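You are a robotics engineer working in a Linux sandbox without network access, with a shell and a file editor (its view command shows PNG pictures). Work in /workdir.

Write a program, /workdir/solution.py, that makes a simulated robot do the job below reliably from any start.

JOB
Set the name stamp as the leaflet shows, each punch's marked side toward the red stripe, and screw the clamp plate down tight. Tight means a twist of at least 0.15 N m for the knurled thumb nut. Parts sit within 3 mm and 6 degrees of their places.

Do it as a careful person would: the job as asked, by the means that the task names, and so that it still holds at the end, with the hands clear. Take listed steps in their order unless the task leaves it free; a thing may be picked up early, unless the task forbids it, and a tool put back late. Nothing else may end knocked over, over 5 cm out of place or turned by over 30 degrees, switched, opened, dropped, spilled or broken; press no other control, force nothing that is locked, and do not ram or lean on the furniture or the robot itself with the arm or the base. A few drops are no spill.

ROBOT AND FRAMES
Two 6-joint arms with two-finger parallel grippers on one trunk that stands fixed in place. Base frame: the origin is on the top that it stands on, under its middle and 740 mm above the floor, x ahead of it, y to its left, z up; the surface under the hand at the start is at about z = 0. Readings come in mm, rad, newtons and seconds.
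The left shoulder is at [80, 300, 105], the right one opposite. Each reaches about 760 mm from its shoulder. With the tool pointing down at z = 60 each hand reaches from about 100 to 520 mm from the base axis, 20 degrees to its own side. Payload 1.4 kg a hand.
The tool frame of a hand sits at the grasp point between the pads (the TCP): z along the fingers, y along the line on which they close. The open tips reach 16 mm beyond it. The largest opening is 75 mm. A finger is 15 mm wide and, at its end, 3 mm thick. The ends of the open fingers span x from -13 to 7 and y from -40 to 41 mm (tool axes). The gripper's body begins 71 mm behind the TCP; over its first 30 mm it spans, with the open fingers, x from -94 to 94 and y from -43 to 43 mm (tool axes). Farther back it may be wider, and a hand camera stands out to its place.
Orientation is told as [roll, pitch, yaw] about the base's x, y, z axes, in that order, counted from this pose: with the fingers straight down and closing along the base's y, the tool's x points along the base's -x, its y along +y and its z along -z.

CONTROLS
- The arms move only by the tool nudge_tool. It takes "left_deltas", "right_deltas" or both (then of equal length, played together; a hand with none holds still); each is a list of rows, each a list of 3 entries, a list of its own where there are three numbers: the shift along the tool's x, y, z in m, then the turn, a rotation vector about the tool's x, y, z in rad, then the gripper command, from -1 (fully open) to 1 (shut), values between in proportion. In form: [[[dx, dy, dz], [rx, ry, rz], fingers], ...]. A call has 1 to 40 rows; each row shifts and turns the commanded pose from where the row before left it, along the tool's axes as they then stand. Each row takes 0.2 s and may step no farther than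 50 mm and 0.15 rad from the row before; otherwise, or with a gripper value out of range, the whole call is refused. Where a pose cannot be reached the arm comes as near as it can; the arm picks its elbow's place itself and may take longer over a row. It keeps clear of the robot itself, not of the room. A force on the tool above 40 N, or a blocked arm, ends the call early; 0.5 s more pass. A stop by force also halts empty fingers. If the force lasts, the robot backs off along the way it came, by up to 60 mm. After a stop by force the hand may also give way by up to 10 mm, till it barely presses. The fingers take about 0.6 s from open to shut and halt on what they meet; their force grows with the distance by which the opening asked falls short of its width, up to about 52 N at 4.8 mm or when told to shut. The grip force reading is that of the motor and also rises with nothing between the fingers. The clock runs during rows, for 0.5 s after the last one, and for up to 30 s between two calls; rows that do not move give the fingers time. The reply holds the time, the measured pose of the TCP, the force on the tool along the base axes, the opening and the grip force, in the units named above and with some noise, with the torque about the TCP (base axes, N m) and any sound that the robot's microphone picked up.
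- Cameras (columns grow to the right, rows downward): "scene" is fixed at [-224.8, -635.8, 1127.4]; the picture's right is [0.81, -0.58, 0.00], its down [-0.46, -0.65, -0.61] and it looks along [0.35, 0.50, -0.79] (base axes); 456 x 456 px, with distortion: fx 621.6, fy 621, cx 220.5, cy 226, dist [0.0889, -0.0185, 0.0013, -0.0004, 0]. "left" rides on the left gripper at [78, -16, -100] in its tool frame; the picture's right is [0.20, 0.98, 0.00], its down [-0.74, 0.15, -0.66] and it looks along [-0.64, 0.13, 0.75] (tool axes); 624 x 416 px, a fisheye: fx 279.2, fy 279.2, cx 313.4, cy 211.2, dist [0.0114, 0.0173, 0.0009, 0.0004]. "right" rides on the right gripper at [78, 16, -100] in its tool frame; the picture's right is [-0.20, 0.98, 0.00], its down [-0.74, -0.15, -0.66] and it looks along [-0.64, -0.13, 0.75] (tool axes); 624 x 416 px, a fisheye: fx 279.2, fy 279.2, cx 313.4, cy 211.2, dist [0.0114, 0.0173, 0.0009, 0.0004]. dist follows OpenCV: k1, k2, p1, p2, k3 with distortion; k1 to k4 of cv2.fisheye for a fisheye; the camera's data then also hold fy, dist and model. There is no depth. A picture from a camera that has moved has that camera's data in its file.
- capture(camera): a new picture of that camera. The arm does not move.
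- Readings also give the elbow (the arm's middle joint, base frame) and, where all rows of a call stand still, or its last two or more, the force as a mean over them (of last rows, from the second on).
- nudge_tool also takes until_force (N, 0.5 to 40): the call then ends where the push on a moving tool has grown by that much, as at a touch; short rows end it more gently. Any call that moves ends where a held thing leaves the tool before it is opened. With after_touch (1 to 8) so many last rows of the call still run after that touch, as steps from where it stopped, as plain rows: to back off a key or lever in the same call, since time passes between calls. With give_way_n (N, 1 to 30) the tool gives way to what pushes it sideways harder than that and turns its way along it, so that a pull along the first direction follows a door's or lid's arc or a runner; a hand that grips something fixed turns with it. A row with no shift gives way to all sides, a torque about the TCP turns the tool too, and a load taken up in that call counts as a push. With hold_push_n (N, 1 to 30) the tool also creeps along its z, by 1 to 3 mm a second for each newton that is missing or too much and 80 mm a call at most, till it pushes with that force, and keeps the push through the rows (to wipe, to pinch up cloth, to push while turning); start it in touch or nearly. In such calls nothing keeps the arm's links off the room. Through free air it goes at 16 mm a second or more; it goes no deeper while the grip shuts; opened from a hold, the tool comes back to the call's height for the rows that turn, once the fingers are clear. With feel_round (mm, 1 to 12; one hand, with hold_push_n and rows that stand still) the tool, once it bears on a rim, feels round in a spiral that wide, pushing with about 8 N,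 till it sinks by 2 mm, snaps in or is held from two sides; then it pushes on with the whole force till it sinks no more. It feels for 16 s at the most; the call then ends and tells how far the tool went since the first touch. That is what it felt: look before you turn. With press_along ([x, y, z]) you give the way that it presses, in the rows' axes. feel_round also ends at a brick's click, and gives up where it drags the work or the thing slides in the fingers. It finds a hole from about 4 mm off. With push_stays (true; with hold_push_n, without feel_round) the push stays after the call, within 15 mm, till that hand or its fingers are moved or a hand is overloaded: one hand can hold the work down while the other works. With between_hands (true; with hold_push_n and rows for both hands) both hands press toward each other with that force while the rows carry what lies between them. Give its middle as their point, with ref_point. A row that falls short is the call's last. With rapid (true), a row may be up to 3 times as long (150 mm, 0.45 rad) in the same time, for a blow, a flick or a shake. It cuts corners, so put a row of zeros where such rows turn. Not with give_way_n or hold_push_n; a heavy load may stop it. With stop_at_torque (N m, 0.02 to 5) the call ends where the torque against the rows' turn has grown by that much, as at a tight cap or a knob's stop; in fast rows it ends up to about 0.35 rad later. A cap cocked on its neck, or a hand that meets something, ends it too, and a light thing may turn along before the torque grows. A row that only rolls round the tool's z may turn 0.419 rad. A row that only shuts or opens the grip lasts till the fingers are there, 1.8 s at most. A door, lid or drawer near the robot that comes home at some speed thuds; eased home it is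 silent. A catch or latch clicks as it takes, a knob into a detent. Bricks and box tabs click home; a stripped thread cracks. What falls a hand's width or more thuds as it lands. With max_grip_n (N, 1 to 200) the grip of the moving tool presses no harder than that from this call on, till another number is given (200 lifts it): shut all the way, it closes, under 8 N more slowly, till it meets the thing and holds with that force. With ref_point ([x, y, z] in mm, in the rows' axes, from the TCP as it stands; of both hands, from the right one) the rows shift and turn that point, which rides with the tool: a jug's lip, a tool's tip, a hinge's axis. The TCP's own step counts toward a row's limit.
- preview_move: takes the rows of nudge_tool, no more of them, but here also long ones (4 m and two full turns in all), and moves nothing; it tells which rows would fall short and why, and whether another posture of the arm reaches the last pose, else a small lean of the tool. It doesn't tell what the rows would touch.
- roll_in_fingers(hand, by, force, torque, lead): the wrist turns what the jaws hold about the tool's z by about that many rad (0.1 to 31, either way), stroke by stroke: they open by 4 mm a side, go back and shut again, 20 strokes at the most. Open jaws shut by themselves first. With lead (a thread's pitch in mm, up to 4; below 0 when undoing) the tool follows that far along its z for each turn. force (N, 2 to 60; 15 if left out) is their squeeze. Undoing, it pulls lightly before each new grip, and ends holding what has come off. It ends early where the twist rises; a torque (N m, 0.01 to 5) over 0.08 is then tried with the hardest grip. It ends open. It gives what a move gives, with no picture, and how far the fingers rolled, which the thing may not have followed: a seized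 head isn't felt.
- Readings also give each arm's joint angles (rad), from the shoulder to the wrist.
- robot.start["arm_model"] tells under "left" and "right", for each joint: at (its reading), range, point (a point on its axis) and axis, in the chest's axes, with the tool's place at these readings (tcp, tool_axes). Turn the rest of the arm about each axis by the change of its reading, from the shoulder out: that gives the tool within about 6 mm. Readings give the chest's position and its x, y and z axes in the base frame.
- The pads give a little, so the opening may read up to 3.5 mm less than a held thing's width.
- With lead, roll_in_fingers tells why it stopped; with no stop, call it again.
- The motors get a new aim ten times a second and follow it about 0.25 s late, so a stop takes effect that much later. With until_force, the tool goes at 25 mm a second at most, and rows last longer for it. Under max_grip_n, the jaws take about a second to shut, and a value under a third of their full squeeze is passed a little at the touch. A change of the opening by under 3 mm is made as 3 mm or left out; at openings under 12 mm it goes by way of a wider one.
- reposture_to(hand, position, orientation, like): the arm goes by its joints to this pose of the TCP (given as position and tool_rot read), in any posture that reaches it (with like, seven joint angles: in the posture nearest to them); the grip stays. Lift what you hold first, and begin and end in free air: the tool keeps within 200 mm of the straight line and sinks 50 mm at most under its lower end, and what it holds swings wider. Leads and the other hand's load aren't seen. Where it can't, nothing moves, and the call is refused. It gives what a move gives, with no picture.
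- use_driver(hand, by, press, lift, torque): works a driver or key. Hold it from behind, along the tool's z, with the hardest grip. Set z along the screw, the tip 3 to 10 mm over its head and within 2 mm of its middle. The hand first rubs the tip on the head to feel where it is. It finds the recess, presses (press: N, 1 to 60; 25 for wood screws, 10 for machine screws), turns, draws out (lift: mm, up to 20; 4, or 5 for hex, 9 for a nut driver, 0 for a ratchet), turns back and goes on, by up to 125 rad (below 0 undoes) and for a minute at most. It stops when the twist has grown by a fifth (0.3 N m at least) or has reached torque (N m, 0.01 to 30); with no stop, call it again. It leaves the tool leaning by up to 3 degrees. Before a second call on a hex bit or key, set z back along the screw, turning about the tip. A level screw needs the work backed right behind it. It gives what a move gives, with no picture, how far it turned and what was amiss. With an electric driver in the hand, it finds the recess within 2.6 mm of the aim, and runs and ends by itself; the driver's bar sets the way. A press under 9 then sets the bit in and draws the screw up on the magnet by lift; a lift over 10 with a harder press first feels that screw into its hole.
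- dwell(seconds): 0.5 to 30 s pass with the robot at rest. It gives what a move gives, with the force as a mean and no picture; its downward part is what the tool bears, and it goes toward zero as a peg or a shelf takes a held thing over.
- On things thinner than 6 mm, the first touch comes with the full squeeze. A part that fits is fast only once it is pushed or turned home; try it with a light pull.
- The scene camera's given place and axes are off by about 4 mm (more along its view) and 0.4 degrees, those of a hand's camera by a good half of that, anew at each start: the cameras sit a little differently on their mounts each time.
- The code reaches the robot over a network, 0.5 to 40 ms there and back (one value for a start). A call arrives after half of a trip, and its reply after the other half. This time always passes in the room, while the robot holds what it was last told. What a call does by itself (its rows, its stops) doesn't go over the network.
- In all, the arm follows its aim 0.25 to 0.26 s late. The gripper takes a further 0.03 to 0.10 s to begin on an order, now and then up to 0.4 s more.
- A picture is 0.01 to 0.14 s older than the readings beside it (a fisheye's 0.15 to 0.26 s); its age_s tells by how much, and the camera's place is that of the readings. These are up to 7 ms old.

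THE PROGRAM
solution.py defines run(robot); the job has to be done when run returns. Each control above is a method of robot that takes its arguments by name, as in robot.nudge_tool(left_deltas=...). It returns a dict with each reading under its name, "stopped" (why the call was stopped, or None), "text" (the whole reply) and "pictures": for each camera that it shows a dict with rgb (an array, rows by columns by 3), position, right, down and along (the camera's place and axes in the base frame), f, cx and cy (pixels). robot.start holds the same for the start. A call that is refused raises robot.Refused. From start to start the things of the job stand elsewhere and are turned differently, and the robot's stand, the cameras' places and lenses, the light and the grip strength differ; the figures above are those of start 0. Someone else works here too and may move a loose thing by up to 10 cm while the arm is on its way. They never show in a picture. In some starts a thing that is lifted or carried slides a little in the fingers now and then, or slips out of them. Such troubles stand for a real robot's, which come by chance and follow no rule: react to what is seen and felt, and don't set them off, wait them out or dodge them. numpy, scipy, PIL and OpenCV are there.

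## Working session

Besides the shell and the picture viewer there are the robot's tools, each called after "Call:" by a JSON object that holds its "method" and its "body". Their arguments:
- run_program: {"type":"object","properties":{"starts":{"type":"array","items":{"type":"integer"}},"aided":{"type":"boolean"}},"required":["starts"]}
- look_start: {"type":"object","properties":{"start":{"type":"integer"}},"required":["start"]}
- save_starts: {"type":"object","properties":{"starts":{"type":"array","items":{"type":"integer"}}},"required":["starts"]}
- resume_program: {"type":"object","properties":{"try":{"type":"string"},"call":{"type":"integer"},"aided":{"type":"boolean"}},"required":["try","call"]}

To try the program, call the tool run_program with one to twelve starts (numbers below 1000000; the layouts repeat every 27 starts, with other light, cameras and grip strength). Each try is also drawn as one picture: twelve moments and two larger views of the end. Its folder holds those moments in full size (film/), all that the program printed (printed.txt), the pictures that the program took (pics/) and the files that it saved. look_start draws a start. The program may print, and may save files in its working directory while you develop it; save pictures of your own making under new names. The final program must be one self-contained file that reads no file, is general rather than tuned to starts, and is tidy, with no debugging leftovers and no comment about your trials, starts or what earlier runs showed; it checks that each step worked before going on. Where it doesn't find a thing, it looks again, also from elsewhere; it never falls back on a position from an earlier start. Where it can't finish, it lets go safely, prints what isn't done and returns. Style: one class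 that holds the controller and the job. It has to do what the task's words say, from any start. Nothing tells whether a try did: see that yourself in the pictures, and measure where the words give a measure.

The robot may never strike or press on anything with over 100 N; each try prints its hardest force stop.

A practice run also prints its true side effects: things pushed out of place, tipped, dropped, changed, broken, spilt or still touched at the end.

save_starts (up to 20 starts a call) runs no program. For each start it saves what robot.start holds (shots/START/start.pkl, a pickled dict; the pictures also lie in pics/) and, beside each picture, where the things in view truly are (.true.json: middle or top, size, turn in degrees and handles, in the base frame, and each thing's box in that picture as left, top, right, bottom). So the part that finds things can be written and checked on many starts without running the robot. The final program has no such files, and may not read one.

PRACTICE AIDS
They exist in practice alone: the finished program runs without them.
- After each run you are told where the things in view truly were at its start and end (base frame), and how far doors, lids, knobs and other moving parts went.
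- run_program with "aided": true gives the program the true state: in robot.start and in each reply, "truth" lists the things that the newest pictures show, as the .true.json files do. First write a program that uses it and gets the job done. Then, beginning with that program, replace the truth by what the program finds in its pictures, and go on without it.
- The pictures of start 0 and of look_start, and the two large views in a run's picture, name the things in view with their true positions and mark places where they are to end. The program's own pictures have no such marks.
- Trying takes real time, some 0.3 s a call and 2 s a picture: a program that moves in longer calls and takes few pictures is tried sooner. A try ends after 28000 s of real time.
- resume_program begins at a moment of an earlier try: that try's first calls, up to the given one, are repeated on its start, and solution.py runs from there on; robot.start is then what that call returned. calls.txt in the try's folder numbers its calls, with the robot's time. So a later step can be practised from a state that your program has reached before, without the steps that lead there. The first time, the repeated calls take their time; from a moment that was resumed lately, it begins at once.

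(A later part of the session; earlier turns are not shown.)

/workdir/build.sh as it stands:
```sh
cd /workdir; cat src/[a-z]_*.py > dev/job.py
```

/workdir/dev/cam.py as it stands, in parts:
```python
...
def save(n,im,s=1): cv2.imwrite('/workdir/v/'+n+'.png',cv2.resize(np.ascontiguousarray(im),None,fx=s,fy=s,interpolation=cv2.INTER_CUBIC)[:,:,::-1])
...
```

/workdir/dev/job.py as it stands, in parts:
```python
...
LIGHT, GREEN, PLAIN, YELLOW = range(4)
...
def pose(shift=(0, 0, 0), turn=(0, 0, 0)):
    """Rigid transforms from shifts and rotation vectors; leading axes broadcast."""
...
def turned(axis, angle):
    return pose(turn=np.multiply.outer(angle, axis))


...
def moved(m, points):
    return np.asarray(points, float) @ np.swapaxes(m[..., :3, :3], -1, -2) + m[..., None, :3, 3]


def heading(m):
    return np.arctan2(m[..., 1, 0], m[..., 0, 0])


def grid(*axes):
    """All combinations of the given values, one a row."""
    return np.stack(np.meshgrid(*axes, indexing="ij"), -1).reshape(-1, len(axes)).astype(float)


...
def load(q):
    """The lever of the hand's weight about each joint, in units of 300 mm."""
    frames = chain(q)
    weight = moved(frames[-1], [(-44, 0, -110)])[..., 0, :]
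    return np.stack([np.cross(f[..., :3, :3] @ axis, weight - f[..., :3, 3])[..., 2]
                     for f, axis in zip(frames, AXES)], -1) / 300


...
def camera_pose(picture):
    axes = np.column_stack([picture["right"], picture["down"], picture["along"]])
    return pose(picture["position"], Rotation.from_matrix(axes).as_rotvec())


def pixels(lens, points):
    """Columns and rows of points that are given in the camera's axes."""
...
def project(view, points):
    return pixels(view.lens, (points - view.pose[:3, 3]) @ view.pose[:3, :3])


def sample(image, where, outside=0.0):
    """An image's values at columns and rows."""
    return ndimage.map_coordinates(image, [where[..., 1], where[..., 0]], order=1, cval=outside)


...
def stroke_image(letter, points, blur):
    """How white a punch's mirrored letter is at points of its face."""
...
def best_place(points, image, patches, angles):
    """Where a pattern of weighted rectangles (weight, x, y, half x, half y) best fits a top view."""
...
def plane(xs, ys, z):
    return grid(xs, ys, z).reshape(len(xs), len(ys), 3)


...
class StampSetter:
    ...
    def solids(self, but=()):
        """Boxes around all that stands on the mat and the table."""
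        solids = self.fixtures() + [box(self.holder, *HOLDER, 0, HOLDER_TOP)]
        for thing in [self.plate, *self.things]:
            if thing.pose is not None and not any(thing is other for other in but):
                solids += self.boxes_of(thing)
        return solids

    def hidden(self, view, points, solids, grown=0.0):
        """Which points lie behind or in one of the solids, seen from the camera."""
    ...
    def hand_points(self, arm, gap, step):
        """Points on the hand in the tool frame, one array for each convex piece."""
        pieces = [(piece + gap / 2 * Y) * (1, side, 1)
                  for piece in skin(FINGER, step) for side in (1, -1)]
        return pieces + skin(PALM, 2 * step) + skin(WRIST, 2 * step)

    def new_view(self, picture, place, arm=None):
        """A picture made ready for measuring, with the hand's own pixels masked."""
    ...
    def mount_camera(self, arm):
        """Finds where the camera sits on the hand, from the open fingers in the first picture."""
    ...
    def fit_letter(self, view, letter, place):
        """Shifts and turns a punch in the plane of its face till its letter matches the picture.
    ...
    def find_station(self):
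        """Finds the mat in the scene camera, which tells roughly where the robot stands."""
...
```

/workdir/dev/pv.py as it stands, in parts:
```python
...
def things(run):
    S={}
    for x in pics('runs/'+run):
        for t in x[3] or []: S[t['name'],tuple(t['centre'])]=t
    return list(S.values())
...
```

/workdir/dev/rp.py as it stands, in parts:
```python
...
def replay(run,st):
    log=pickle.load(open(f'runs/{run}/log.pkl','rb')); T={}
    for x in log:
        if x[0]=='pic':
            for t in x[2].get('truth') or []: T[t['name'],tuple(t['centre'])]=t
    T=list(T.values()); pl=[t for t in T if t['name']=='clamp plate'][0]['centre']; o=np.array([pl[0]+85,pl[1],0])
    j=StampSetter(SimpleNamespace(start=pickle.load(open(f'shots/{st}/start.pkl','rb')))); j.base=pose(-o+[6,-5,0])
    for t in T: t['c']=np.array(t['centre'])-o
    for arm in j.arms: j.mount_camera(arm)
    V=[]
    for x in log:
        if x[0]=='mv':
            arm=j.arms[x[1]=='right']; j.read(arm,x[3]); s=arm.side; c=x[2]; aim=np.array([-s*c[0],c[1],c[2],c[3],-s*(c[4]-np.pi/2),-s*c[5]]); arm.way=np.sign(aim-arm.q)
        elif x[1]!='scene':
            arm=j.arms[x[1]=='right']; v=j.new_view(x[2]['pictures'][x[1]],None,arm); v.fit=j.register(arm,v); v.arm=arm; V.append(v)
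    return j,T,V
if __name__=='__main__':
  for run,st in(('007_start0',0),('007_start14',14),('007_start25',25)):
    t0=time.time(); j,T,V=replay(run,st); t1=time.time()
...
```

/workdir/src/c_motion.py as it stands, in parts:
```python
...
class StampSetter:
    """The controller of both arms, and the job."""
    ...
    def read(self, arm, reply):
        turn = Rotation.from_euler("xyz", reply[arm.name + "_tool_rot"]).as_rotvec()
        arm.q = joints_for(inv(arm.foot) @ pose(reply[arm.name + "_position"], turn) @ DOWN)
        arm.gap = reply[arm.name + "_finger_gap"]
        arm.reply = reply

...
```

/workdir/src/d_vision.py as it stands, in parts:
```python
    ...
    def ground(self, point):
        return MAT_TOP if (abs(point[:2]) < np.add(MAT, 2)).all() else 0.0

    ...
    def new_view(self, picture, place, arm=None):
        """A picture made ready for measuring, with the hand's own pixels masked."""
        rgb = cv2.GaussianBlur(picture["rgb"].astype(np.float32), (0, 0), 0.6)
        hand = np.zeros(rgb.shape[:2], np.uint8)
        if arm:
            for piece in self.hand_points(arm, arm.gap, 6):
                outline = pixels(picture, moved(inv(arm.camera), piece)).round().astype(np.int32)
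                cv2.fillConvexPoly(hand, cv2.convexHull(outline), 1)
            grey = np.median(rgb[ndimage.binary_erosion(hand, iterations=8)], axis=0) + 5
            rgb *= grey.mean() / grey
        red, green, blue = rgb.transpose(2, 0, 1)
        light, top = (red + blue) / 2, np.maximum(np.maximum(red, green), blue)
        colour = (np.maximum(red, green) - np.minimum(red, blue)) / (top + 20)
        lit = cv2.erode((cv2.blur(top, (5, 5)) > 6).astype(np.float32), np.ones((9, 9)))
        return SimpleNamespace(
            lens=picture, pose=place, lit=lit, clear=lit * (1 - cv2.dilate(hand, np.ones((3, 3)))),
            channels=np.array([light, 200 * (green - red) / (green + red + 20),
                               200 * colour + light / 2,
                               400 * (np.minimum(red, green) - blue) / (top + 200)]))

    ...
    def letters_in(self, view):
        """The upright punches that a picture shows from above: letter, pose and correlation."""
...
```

```bash
cd /workdir; tail -23 runs/014_start24/log.txt | cut -c1-150; grep -c . runs/014_start24/log.txt; for d in runs/014*; do echo $d; sed -n '1,/^nut closed/p' $d/log.txt | sed 's/inhand//; s/innov \[[^]]*\]//; s/\(0\.[0-9][0-9]\)[0-9]*/\1/g' | cut -c1-200 | head -16; done; tail -1 runs/014*/log.txt
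```

```text
to 1.06 [-0.07 -0.58 -8.94] [ 0.26  0.22 57.  ] 24.5 196.2
     lag [-10.91  19.05 -23.62  11.55 -13.63  32.93] F [-6.5, -3.9, -0.5] T [0.02, -0.01, 0.22] ang 1.0410926402936012 ["right joints allow a turn abo
     TRUE (array([ 0.,  2., -5.]), 147.0, 0, [33.0, 43.0])
to 1.09 [-0.26 -0.76 -8.96] [ 0.39  0.09 57.  ] 24.5 197.4
     lag [ -8.71  18.19 -22.26 -20.69 -10.68  28.08] F [-7.8, -4.4, 0.2] T [-0.01, -0.12, 0.25] ang 1.0781569170087846 ["right joints allow a turn abo
     TRUE (array([ 0.,  2., -5.]), 147.0, 0, [33.0, 43.0])
to 1.12 [-0.07 -0.84 -8.63] [ 0.2   0.15 57.  ] 24.2 198.6
     lag [-10.64  21.91 -26.01 -18.03  15.26  39.11] F [-7.0, -2.2, -0.7] T [0.05, 0.13, 0.32] ang 1.0951664757139785 ["right joints allow a turn abou
     TRUE (array([ 0.,  2., -5.]), 147.0, 0, [33.0, 43.0])
to 1.17 [-0.05 -0.44 -9.01] [ 0.33  0.37 57.  ] 24.2 200.0
     lag [-13.73  18.21 -23.01   9.29  11.8   46.69] F [-6.3, -2.3, 1.4] T [0.04, -0.03, 0.42] ang 1.1345253257670092 ["right joints allow a turn abou
     TRUE (array([ 0.,  2., -5.]), 147.0, 0, [33.0, 43.0])
to 1.22 [-0.24  0.26 -8.87] [ 0.74  0.31 56.99] 24.2 201.4
     lag [-14.94  13.66 -16.16   1.33 -11.03  60.18] F [-5.0, -1.4, 0.6] T [-0.13, -0.09, 0.52] ang 1.1698708520568917 ["right joints allow a turn abo
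     TRUE (array([ 0.,  2., -5.]), 147.0, 0, [33.0, 43.0])
to 1.32 [-0.58  0.49 -8.81] [ 0.66  0.26 57.  ] 24.5 203.4
     lag [-17.36  16.61 -19.73   2.91 -10.1   69.37] F [-8.7, -3.2, 0.8] T [-0.02, -0.12, 0.62] ang 1.2582518335862365 ["right joints allow a turn abo
     TRUE (array([ 0.,  2., -5.]), 146.0, 0, [33.0, 43.0])
to 1.52 [-0.83  0.43 -8.4 ] [ 0.24 -0.01 57.  ] 24.7 206.2
     lag [-15.37  23.44 -26.25  11.6   -8.06  48.36] F [-6.9, -2.9, 0.4] T [-0.11, -0.01, 0.39] ang 1.4812011065738488 ["right joints allow a turn abo
     TRUE (array([ 0.,  2., -5.]), 146.0, 0, [33.0, 43.0])
     TRUE (array([ 0.,  2., -5.]), 146.0, 0, [33.0, 43.0])
t 433.88455295562744
95
runs/014_start24
t0 1798167169.898252
plate hover [ 0.  -0.1  0.   0.   0.   0. ] 1.0 0.99
closed 55.2 [ 0.83 -0.59  0.    0.    0.    0.07] 1.0 1.0
lifted  [ 0.03  0.13 -0.18  0.12 -0.16  0.04] 0.90 share 1.0 224  at [-116.34   -4.09   19.16   -1.11    0.9     0.12] [-0.5, 1.4, -5.6]
beside  [ 0.03  0.17 -0.01  0.16 -0.08 -0.26] 0.97 share 0.98 196  at [-70.84  -1.48  21.52  -0.36   0.34  -0.23] [-5.9, -2.7, -4.6]
above  [ 0.03  0.11  0.05  0.14 -0.05 -0.25] 0.97 share 0.96 84  at [-0.2  -0.66 17.05 -0.16  0.02 -0.41] [-7.6, -3.0, -4.0]
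1.1808743757406652
down  [-0.07  0.03  0.27  0.06  0.05 -0.33] 0.93 share 0.97 114  at [ 0.87  0.89 16.41  0.18  0.11 -0.51] [1.4, -0.7, 6.1]
wiggled  [-0.06 -0.01  0.21  0.11  0.02 -0.3 ] 0.98 share 0.96 96  at [-0.33  0.09  8.95 -0.07  0.39 -0.24] [-5.6, -4.9, -4.1]
low  [-0.21 -0.3   0.54 -0.07  0.1  -0.41] 0.88 share 0.95 86  at [-0.42 -0.43  4.79 -0.16  0.38 -0.47] [6.6, 3.5, -0.4]
laid [-1.01 -1.66  3.95 -0.93 -0.04 -0.49] 0.74 0.98
nut hover [ 0.51 -0.56  0.    0.    0.    0.  ] 0.98
nut closed 24.7 [0.28 0.06 0.   0.   0.   0.  ] 0.70 [ 0.7   0.03 17.16]
runs/014_start26
t0 1798167168.1362135
plate hover [-0.01  0.06  0.    0.    0.   -0.  ] 1.0 1.0
closed 55.4 [ 0.71 -0.49  0.    0.    0.    0.15] 1.0 1.0
lifted  [ 0.06 -0.22 -0.24 -0.12  0.01 -0.04] 0.88 share 1.0 231  at [-115.52    2.59   20.73    1.01    0.54   -0.09] [-1.8, -1.3, -5.3]
beside  [ 0.08  0.31 -0.18  0.06 -0.07  0.07] 0.99 share 0.99 198  at [-71.16   2.34  21.98   0.79   0.13   0.24] [-5.5, 5.0, -3.8]
above  [ 0.11  0.35 -0.17  0.04 -0.05  0.06] 0.97 share 0.97 73  at [ 0.83  1.41 17.02  0.17  0.02  0.24] [-6.6, 5.9, -3.1]
0.96
down  [-0.01  0.53  0.05 -0.17  0.01  0.07] 0.96 share 0.98 118  at [ 1.36 -0.87 16.04 -0.26 -0.13  0.21] [0.8, -3.3, 6.9]
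wiggled  [ 0.01  0.51  0.01 -0.65  0.04 -0.01] 0.97 share 0.98 107  at [ 0.93 -0.56 14.24 -1.12  0.05  0.21] [2.7, -4.3, -0.4]
down  [ 0.    0.56  0.07 -0.57  0.07 -0.  ] 0.98 share 0.96 90  at [ 0.6   0.77 12.8  -0.86 -0.1   0.13] [0.1, -1.5, 1.1]
wiggled  [-0.06  0.7   0.24 -0.51  0.14  0.02] 0.98 share 0.97 98  at [ 0.5   0.41 10.45 -0.47  0.33  0.11] [2.2, -4.1, -2.1]
low  [-0.07  0.72  0.26 -0.5   0.13  0.02] 0.92 share 0.97 82  at [-0.12  1.08  4.97 -0.49  0.09 -0.24] [0.8, 0.6, 1.3]
laid [-0.7   0.66  4.15  1.58  1.6   0.15] 0.84 0.90
nut hover [-0.16 -0.28  0.    0.    0.    0.  ] 1.0
nut closed 24.0 [0.79 1.96 0.   0.   0.   0.  ] 0.93 [-0.86 -0.24 23.3 ]
runs/014_start7
t0 1798167168.6924098
plate hover [-0.01 -0.02  0.    0.    0.   -0.  ] 1.0 0.99
closed 55.2 [-0.68  0.63  0.    0.    0.   -0.27] 1.0 0.98
lifted  [ 0.1  -0.27 -0.33 -0.2  -0.07 -0.07] 0.90 share 0.99 248  at [-115.81    1.99   21.07    0.6     0.1    -1.32] [-0.9, -1.1, -6.1]
beside  [-0.    0.    0.28 -0.21 -0.08  0.46] 0.91 share 0.98 191  at [-71.74   2.31  23.46   0.65   0.43   0.45] [-4.2, 2.5, -2.9]
above  [-0.    0.01  0.33 -0.21 -0.03  0.45] 0.94 share 0.96 105  at [ 0.96 -0.05 18.01 -0.33 -0.07  0.74] [-8.0, 4.1, -3.7]
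0.82
down  [-0.1   0.15  0.62 -0.04  0.1   0.6 ] 0.88 share 0.99 109  at [ 2.02 -1.45 16.42 -0.13 -0.39  0.54] [4.2, -1.6, 8.8]
wiggled  [-0.15  0.3   0.7  -0.15  0.09  0.62] 0.88 share 1.0 109  at [ 1.57 -0.42 15.77 -0.53 -0.35  0.63] [1.8, -5.4, -0.8]
down  [ 0.02 -0.    0.29 -0.35 -0.05  0.47] 0.94 share 1.0 87  at [-0.41  1.15 16.12 -0.12  0.12  0.73] [0.5, -3.6, 8.3]
wiggled  [ 0.02  0.1   0.4   0.71 -0.07  0.51] 0.96 share 0.90 77  at [-0.76  0.72 13.73  1.02 -0.02  0.8 ] [4.6, -6.6, 0.9]
down  [-0.    0.13  0.42  0.74 -0.06  0.51] 0.96 share 0.93 89  at [ 0.01 -0.27 10.78  0.83  0.16  0.32] [1.1, 0.4, 0.9]
low  [-0.11  0.33  0.66  0.88 -0.01  0.62] 0.95 share 0.87 77  at [-0.47 -0.06  5.08  1.01  0.07  0.13] [1.4, 0.8, 1.9]
laid [-0.72  1.09  3.11  0.69  0.92  0.57] 0.74 0.97
nut hover [0.18 0.22 0.   0.   0.   0.  ] 1.0
nut closed 24.4 [ 0.17 -0.42  0.    0.    0.    0.  ] 0.84 [-0.32 -0.16 17.92]tail: option used in invalid context -- 1
```

```bash
cd /workdir && sed -i 's/^STUD_Y, STUD_TOP = .*/STUD_Y, STUD_TOP = 112.0, 43.0/' src/a_head.py && sh build.sh && cat > dev/t4.py <<'E'
from rp import *
rows=[]
def chans(j,pic,arm):
    rgb=cv2.GaussianBlur(pic['rgb'].astype(np.float32),(0,0),.6); hand=np.zeros(rgb.shape[:2],np.uint8)
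    for piece in j.hand_points(arm,arm.gap,6): cv2.fillConvexPoly(hand,cv2.convexHull(pixels(pic,moved(inv(arm.camera),piece)).round().astype(np.int32)),1)
    grey=np.median(rgb[ndimage.binary_erosion(hand,iterations=8)],axis=0)+5; rgb*=grey.mean()/grey
    r,g,b=rgb.transpose(2,0,1); top=rgb.max(2); print(grey)
    plain=200*(np.maximum(r,g)-np.minimum(r,b))/(top+20)+(r+b)/4
    y=100*(np.minimum(r,g)-b-.4*abs(r-g))/(top+20)
    f=lambda a,lo,hi: cv2.applyColorMap(np.clip((a-lo)/(hi-lo)*255,0,255).astype(np.uint8),cv2.COLORMAP_JET)[:,:,::-1]
    rows.append(np.hstack([pic['rgb'],f(plain,0,120),f(y,-10,40)]))
j,T,V=replay('007_start14',14)
L=[t for t in T if t['tilt'] and 'punch' in t['name']]
v=max(V,key=lambda v:sum(sample(v.clear,project(v,t['c'][None]*1.))[0]/norm(t['c']-v.pose[:3,3]) for t in L)); chans(j,v.lens,v.arm)
j,T,V=replay('007_start25',25)
L=[t for t in T if t['tilt'] and t['c'][0]>0 or 'nut' in t['name']]
v=max(V,key=lambda v:sum(sample(v.clear,project(v,t['c'][None]*1.))[0]/norm(t['c']-v.pose[:3,3]) for t in L)); chans(j,v.lens,v.arm)
for st,a in((7,0),(24,1)):
    j=StampSetter(SimpleNamespace(start=pickle.load(open(f'shots/{st}/start.pkl','rb')))); arm=j.arms[a]; j.mount_camera(arm)
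    pic,_,arm.gap=pickle.load(open(f'runs/014_start{st}/V.pkl','rb'))[0 if a else -1]; chans(j,pic,arm)
cam.save('a',np.vstack(rows),.8)
E
python3 dev/t4.py
```

```text
[41.15 38.49 36.51]
[64.75 61.37 58.41]
[45.14 43.68 44.38]
[42.17 42.31 40.47]
```

View /workdir/v/a.png

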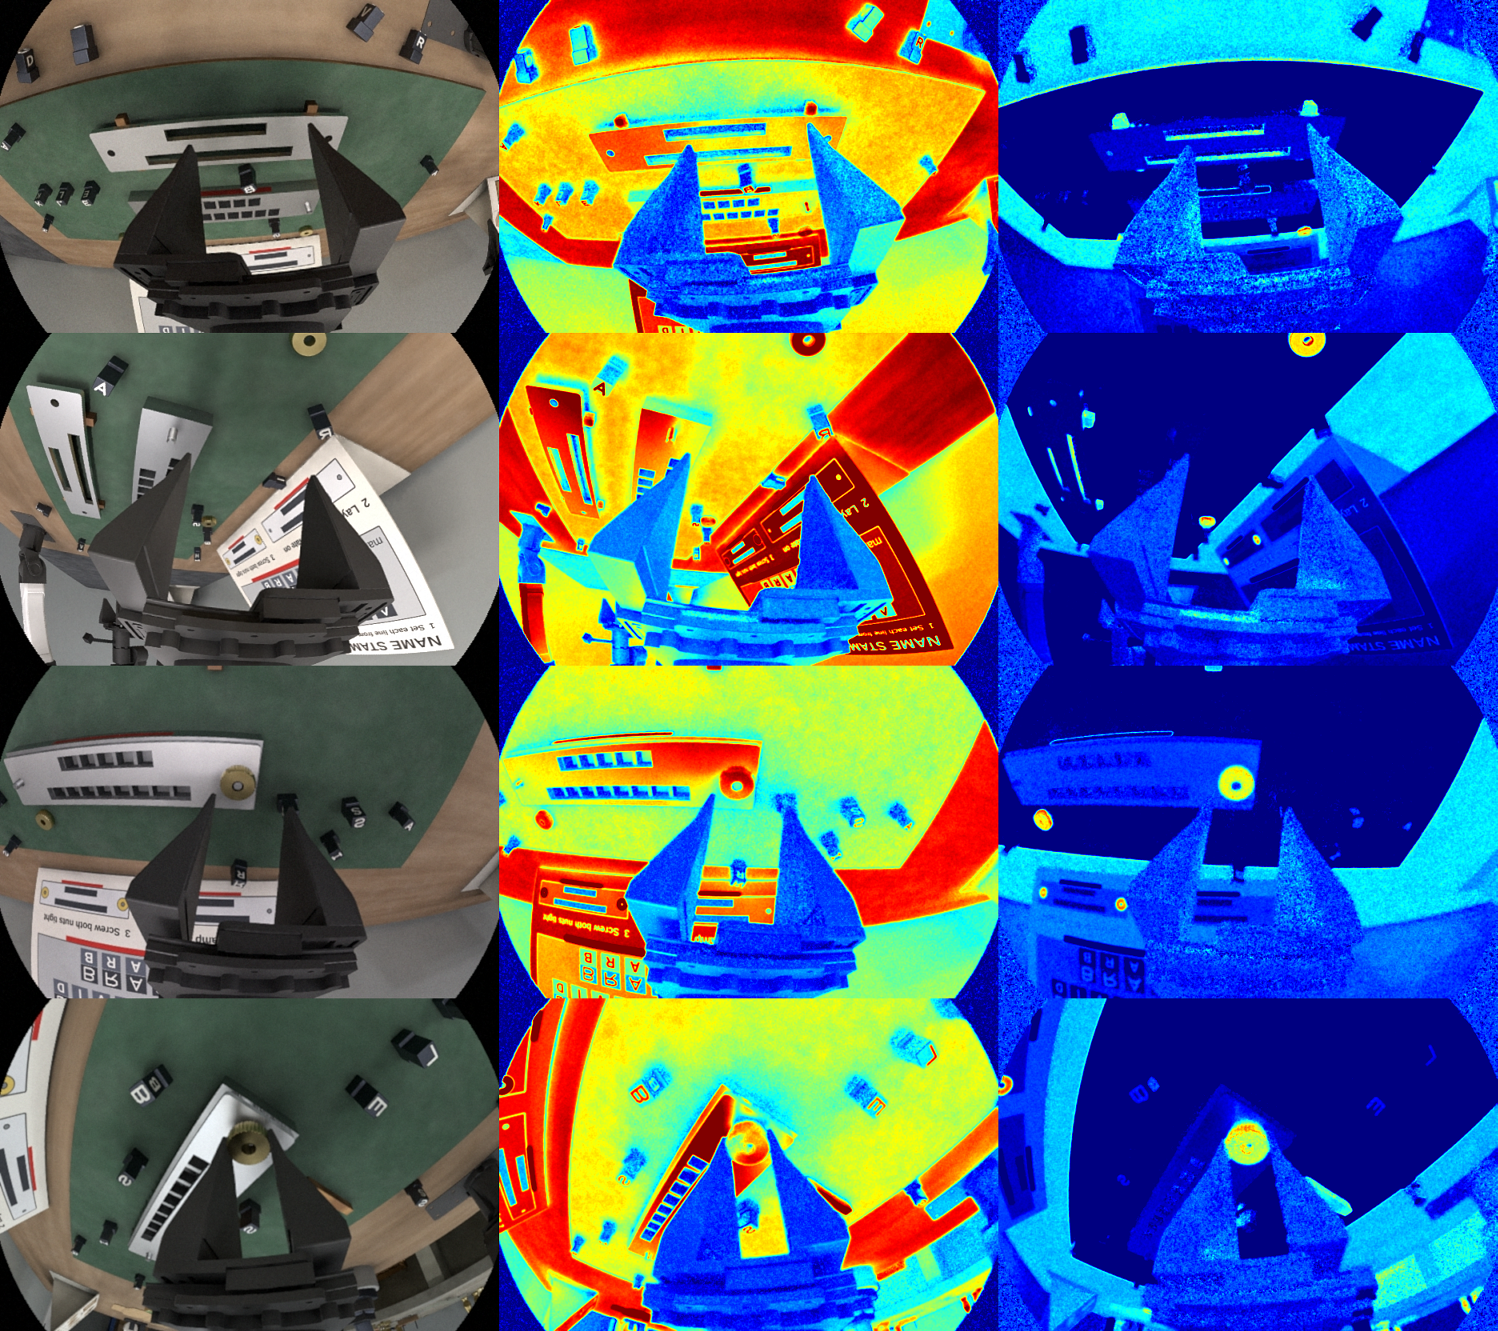

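```bash
cd /workdir && python3 - <<'E'
p='src/d_vision.py'; s=open(p).read()
s=s.replace('''                               200 * colour + light / 2,
                               400 * (np.minimum(red, green) - blue) / (top + 200)]))''','''                               200 * colour + np.maximum(light - 85, 0) / 1.5,
                               100 * yellow / (top + 20)]))''').replace('''        lit = cv2.erode(''','''        yellow = np.minimum(red, green) - blue - 0.4 * abs(red - green)
        lit = cv2.erode(''')
open(p,'w').write(s)
E
sh build.sh; cat > dev/t5.py <<'E'
from rp import *
O=[]
for run,st in(('007_start0',0),('007_start14',14),('007_start25',25)):
    j,T,V=replay(run,st)
    P=[t for t in T if 'punch' in t['name'] and not t['tilt']]
    for v in V:
        F=j.letters_in(v)
        for t in P:
            top=np.r_[t['c'][:2],j.ground(t['c'])+31.25]; d=v.pose[:3,3]-top
            if sample(v.clear,project(v,top+grid((-8,8),(-8,8),0))).min()<.99: continue
            f=[(l,c) for l,p,c in F if norm(p[:2,3]-top[:2])<4]
            O.append((norm(d),np.degrees(np.arccos(d[2]/norm(d))),f[0][1] if f else 0))
O=np.array(O)
for d0 in range(100,340,40):
    print(d0,[ '%d/%d'%((O[m,2]>.93).sum(),m.sum()) for a0 in range(0,70,10) for m in [(O[:,0]>=d0)&(O[:,0]<d0+40)&(O[:,1]>=a0)&(O[:,1]<a0+10)]])
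# finger fit with the new channel
import glob
r=[]
for st in range(27):
    j=StampSetter(SimpleNamespace(start=pickle.load(open(f'shots/{st}/start.pkl','rb'))))
    for a in j.arms: f=j.mount_camera(a); r.append((f.share,*f.six[:3]))
r=np.array(r); print(np.percentile(r[:,0],[0,10,50]),r[:,1:].mean(0),r[:,1:].std(0))
E
python3 dev/t5.py
```

```text
100 ['0/0', '0/0', '1/1', '1/1', '0/0', '0/0', '0/0']
140 ['7/7', '9/13', '16/17', '14/14', '4/4', '0/1', '0/0']
180 ['1/2', '13/15', '30/31', '54/58', '36/44', '5/12', '0/0']
220 ['0/0', '0/0', '4/4', '19/20', '70/91', '23/61', '0/4']
260 ['0/0', '0/0', '0/0', '0/0', '17/30', '11/90', '0/22']
300 ['0/0', '0/0', '0/0', '0/0', '0/0', '4/68', '0/70']
[0.55 0.64 0.77] [ 0.02 -0.28 -1.05] [1.84 1.27 2.51]
```

```bash
cd /workdir && cat > dev/t6.py <<'E'
from rp import *
D=[]
for run,st in(('007_start0',0),('007_start14',14),('007_start25',25)):
    j,T,V=replay(run,st); things=[]
    for v in V:
        for l,p,c in j.letters_in(v):
            if c<.94: continue
            t=[t for t in things if norm(t.pose[:3,3]-p[:3,3])<12]
            if not t: things.append(SimpleNamespace(kind='punch',pose=p,letter=l,seat=None,c=c))
            elif c>t[0].c: t[0].pose,t[0].letter,t[0].c=p,l,c
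    j.things=things
    for t in things:
        for v in V:
            p,c=j.fit_letter(v,t.letter,t.pose)
            if c<.75: p=t.pose
            for s in(-1,1):
                d=v.pose[:3,3]-p[:3,3]-21*Z; f=s*d@p[:3,1]/norm(d)
                if f<.15 or norm(d)>300: continue
                g=grid(np.arange(-7,7.1,.5),np.arange(-9,9.1,.5)); P=moved(p,np.c_[-s*g[:,0],0*g[:,0]+s*5.8,21+g[:,1]]); at=project(v,P)
                if sample(v.clear,at).min()<.99 or j.hidden(v,P[::50],j.solids([t])).any(): continue
                D.append((t.letter,s,f,norm(d),sample(v.channels[LIGHT],at),c))
pickle.dump(D,open('v/marks.pkl','wb'))
G=sorted([d for d in D if d[1]<0 and d[0] not in 'HIS'],key=lambda d:-d[2]/d[3])[:16]+sorted([d for d in D if d[0] in 'HIS'],key=lambda d:-d[2]/d[3])[:32]
cam.save('a',cam.grid([np.dstack([np.clip(d[4].reshape(29,37).T[::-1]*1.6,0,255).astype(np.uint8)]*3) for d in G],16),3)
for sc in(.7,.8,.9):
  for z in(20.5,21,21.5,22):
    r=[]
    for l,s,f,d,I,c in D:
        if l in 'HIS' or s>0 or f<.4: continue
        m=(abs(g[:,0])<5.5)&(abs(g[:,1])<5.5); r.append(np.corrcoef(I[m],stroke_image(l,(g[m]-(0,z-21))*(-1,1)/sc,.5))[0,1])
    print(sc,z,np.percentile(r,[5,50]),len(r))
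E
python3 dev/t6.py
```

```text
0.7 20.5 [0.53 0.7 ] 113
0.7 21 [0.54 0.69] 113
0.7 21.5 [0.49 0.63] 113
0.7 22 [0.43 0.53] 113
0.8 20.5 [0.62 0.76] 113
0.8 21 [0.59 0.73] 113
0.8 21.5 [0.51 0.66] 113
0.8 22 [0.38 0.56] 113
0.9 20.5 [0.46 0.73] 113
0.9 21 [0.43 0.69] 113
0.9 21.5 [0.34 0.64] 113
0.9 22 [0.22 0.52] 113
```

View /workdir/v/a.png

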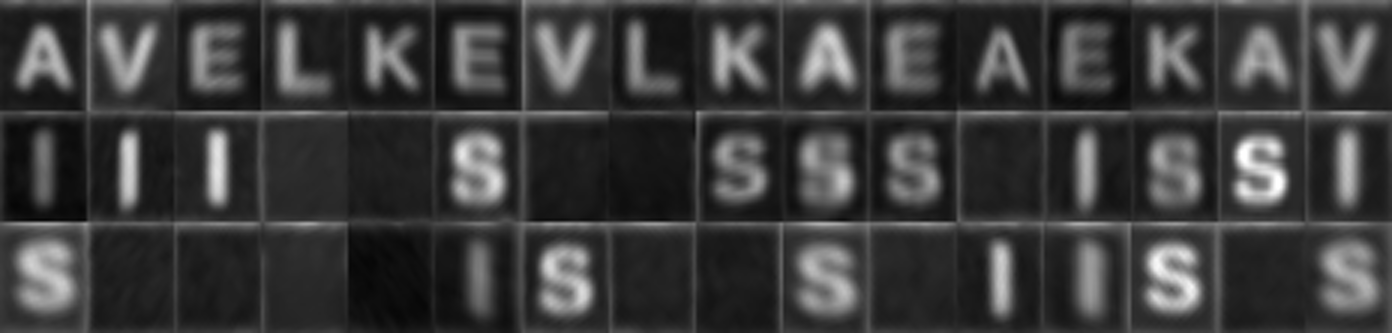

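```bash
cd /workdir && cat > dev/t7.py <<'E'
from rp import *
D=pickle.load(open('v/marks.pkl','rb')); g=grid(np.arange(-7,7.1,.5),np.arange(-9,9.1,.5)); m=(abs(g[:,0])<4.1)&(abs(g[:,1]+1)<3.1)
for lo,hi in((.15,.25),(.25,.35),(.35,.45),(.45,1)):
  for nm,sel in(('mark',lambda d:d[1]<0 and d[0] not in 'HIS'),('blank',lambda d:d[1]>0 and d[0] not in 'HIS'),('HIS',lambda d:d[0] in 'HIS')):
    r=np.array([d[4][m].std()/(d[4][m].mean()+10) for d in D if sel(d) and lo<d[2]<=hi and d[5]>.8]); print(lo,nm,len(r),np.percentile(r,[0,2,10,50,90,98,100]) if nm!='HIS' else np.sort(r))
ims=[]
for st in range(27):
    S=pickle.load(open(f'shots/{st}/start.pkl','rb')); j=StampSetter(SimpleNamespace(start=S,capture=lambda camera:S)); j.find_station()
    pic=S['pictures']['scene']; v=j.new_view(pic,j.base@camera_pose(pic))
    P=plane(np.arange(150,300,2),np.arange(-450,450,2),6); L=sample(v.channels[LIGHT],project(v,P)); wood=np.median(L[8:15]); I=np.clip(L/wood-1.35,-.25,.25)
    p,sc=best_place(P,I,[(1,8,0,8,213),(-1,-8,0,8,213),(-1,8,228,8,15),(-1,8,-228,8,15)],np.radians(np.arange(-14,14.1,.5)))
    print(st,p[:2,3],round(np.degrees(heading(p)),1),round(sc,3),end=' | ')
    im=np.dstack([np.clip(L,0,255).astype(np.uint8)]*3); a,b=((moved(p,[(0,-213,0),(0,213,0)])[:,:2]-(150,-450))/2)[:,::-1].astype(int); cv2.circle(im,tuple(a),2,(255,0,0),-1); cv2.circle(im,tuple(b),2,(255,0,0),-1); ims.append(im[::-1,::-1])
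cam.save('a',cam.grid(ims,3),1.1)
E
python3 dev/t7.py
```

```text
0.15 mark 26 [0.08 0.08 0.11 0.19 0.29 0.38 0.41]
0.15 blank 30 [0.02 0.02 0.04 0.07 0.1  0.14 0.14]
0.15 HIS 24 [0.04 0.05 0.06 0.06 0.07 0.07 0.09 0.11 0.11 0.13 0.13 0.14 0.14 0.14 0.15 0.15 0.15 0.15 0.18 0.22 0.23 0.26 0.27 0.33]
0.25 mark 13 [0.16 0.16 0.18 0.22 0.28 0.29 0.3 ]
0.25 blank 26 [0.02 0.02 0.03 0.04 0.07 0.12 0.16]
0.25 HIS 15 [0.01 0.02 0.02 0.03 0.04 0.04 0.05 0.06 0.07 0.13 0.13 0.14 0.18 0.2  0.24]
0.35 mark 25 [0.17 0.17 0.19 0.24 0.36 0.46 0.46]
0.35 blank 18 [0.02 0.02 0.03 0.04 0.06 0.06 0.06]
0.35 HIS 34 [0.02 0.02 0.02 0.03 0.03 0.03 0.03 0.04 0.04 0.04 0.05 0.05 0.05 0.05 0.05 0.06 0.06 0.06 0.07 0.07 0.1  0.1  0.11 0.11 0.13 0.14 0.15 0.16 0.2  0.21 0.21 0.22 0.46 0.52]
0.45 mark 97 [0.16 0.18 0.22 0.27 0.47 0.57 0.59]
0.45 blank 87 [0.02 0.02 0.02 0.04 0.07 0.07 0.08]
0.45 HIS 78 [0.02 0.02 0.03 0.03 0.03 0.03 0.03 0.03 0.03 0.04 0.04 0.04 0.04 0.04 0.04 0.04 0.04 0.04 0.04 0.05 0.05 0.05 0.05 0.05 0.05 0.05 0.05 0.05 0.05 0.05 0.06 0.06 0.07 0.07 0.07 0.07 0.15 0.16 0.16
 0.17 0.18 0.18 0.19 0.19 0.19 0.2  0.2  0.2  0.2  0.21 0.21 0.22 0.22 0.22 0.22 0.22 0.23 0.23 0.25 0.25 0.26 0.32 0.4  0.4  0.44 0.46 0.49 0.5  0.52 0.52 0.53 0.54 0.57 0.57 0.59 0.59 0.62 0.67]
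0 [200. 156.] -2.5 0.18 | 1 [206.  -8.] -1.0 0.216 | 2 [192.   6.] -3.5 0.192 | 3 [190. -52.] 0.0 0.233 | 4 [200. -58.] 0.0 0.181 | 5 [194.  18.] -1.5 0.197 | 6 [198. -12.] 1.5 0.228 | 7 [198. -50.] 2.0 0.189 | 8 [200.   0.] -3.5 0.236 | 9 [204. -14.] -1.0 0.16 | 10 [194.  48.] -3.5 0.231 | 11 [202. -14.] 0.0 0.237 | 12 [202.  20.] 0.0 0.202 | 13 [196. -40.] -2.0 0.169 | 14 [200.  -2.] 1.0 0.19 | 15 [178. -50.] -1.0 0.227 | 16 [192.  30.] -1.5 0.121 | 17 [202.  12.] 1.5 0.217 | 18 [204.   6.] 0.0 0.17 | 19 [200.  -2.] -2.5 0.203 | 20 [196. 120.] 0.0 0.194 | 21 [204. -10.] -1.0 0.237 | 22 [204. -88.] 0.0 0.205 | 23 [188. -24.] -1.5 0.101 | 24 [ 194. -100.] -1.5 0.169 | 25 [198. -46.] 3.0 0.183 | 26 [198. 144.] 2.0 0.186 | 
```

View /workdir/v/a.png

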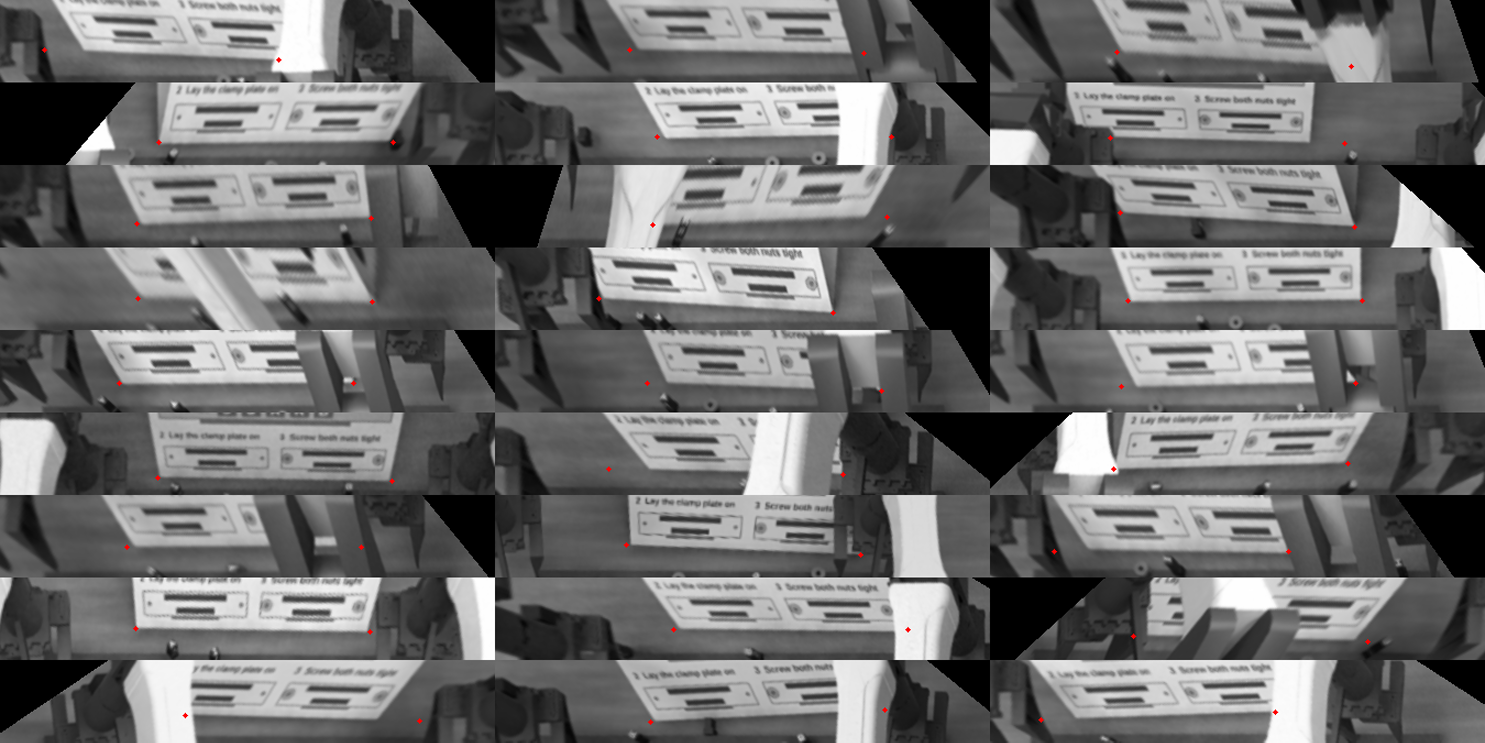

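```bash
cd /workdir && cat > dev/t8.py <<'E'
from rp import *
ims=[]
for st in range(27):
    S=pickle.load(open(f'shots/{st}/start.pkl','rb')); j=StampSetter(SimpleNamespace(start=S,capture=lambda camera:S)); j.find_station()
    pic=S['pictures']['scene']; v=j.new_view(pic,j.base@camera_pose(pic))
    P=plane(np.arange(150,300,2),np.arange(-450,450,2),6); L=sample(v.channels[LIGHT],project(v,P)); wood=np.median(L[8:15]); I=np.clip(L/wood-1.35,-.25,.25)
    p,sc=best_place(P,I,[(1,8,0,8,170),(-1,-8,0,8,170)],np.radians(np.arange(-14,14.1,.5)))
    g=grid(0,np.arange(330,-330,-2.5),np.arange(400,-30,-2.5)); Q=moved(p@turned(Y,.53),g); L=sample(v.channels[LIGHT],project(v,Q)).reshape(264,-1).T
    im=np.dstack([np.clip(L,0,255).astype(np.uint8)]*3); im[:,::33]=(255,0,0); ims.append(im)
cam.save('a',cam.grid(ims,6),1)
E
python3 dev/t8.py
```

```text
(no output)
```

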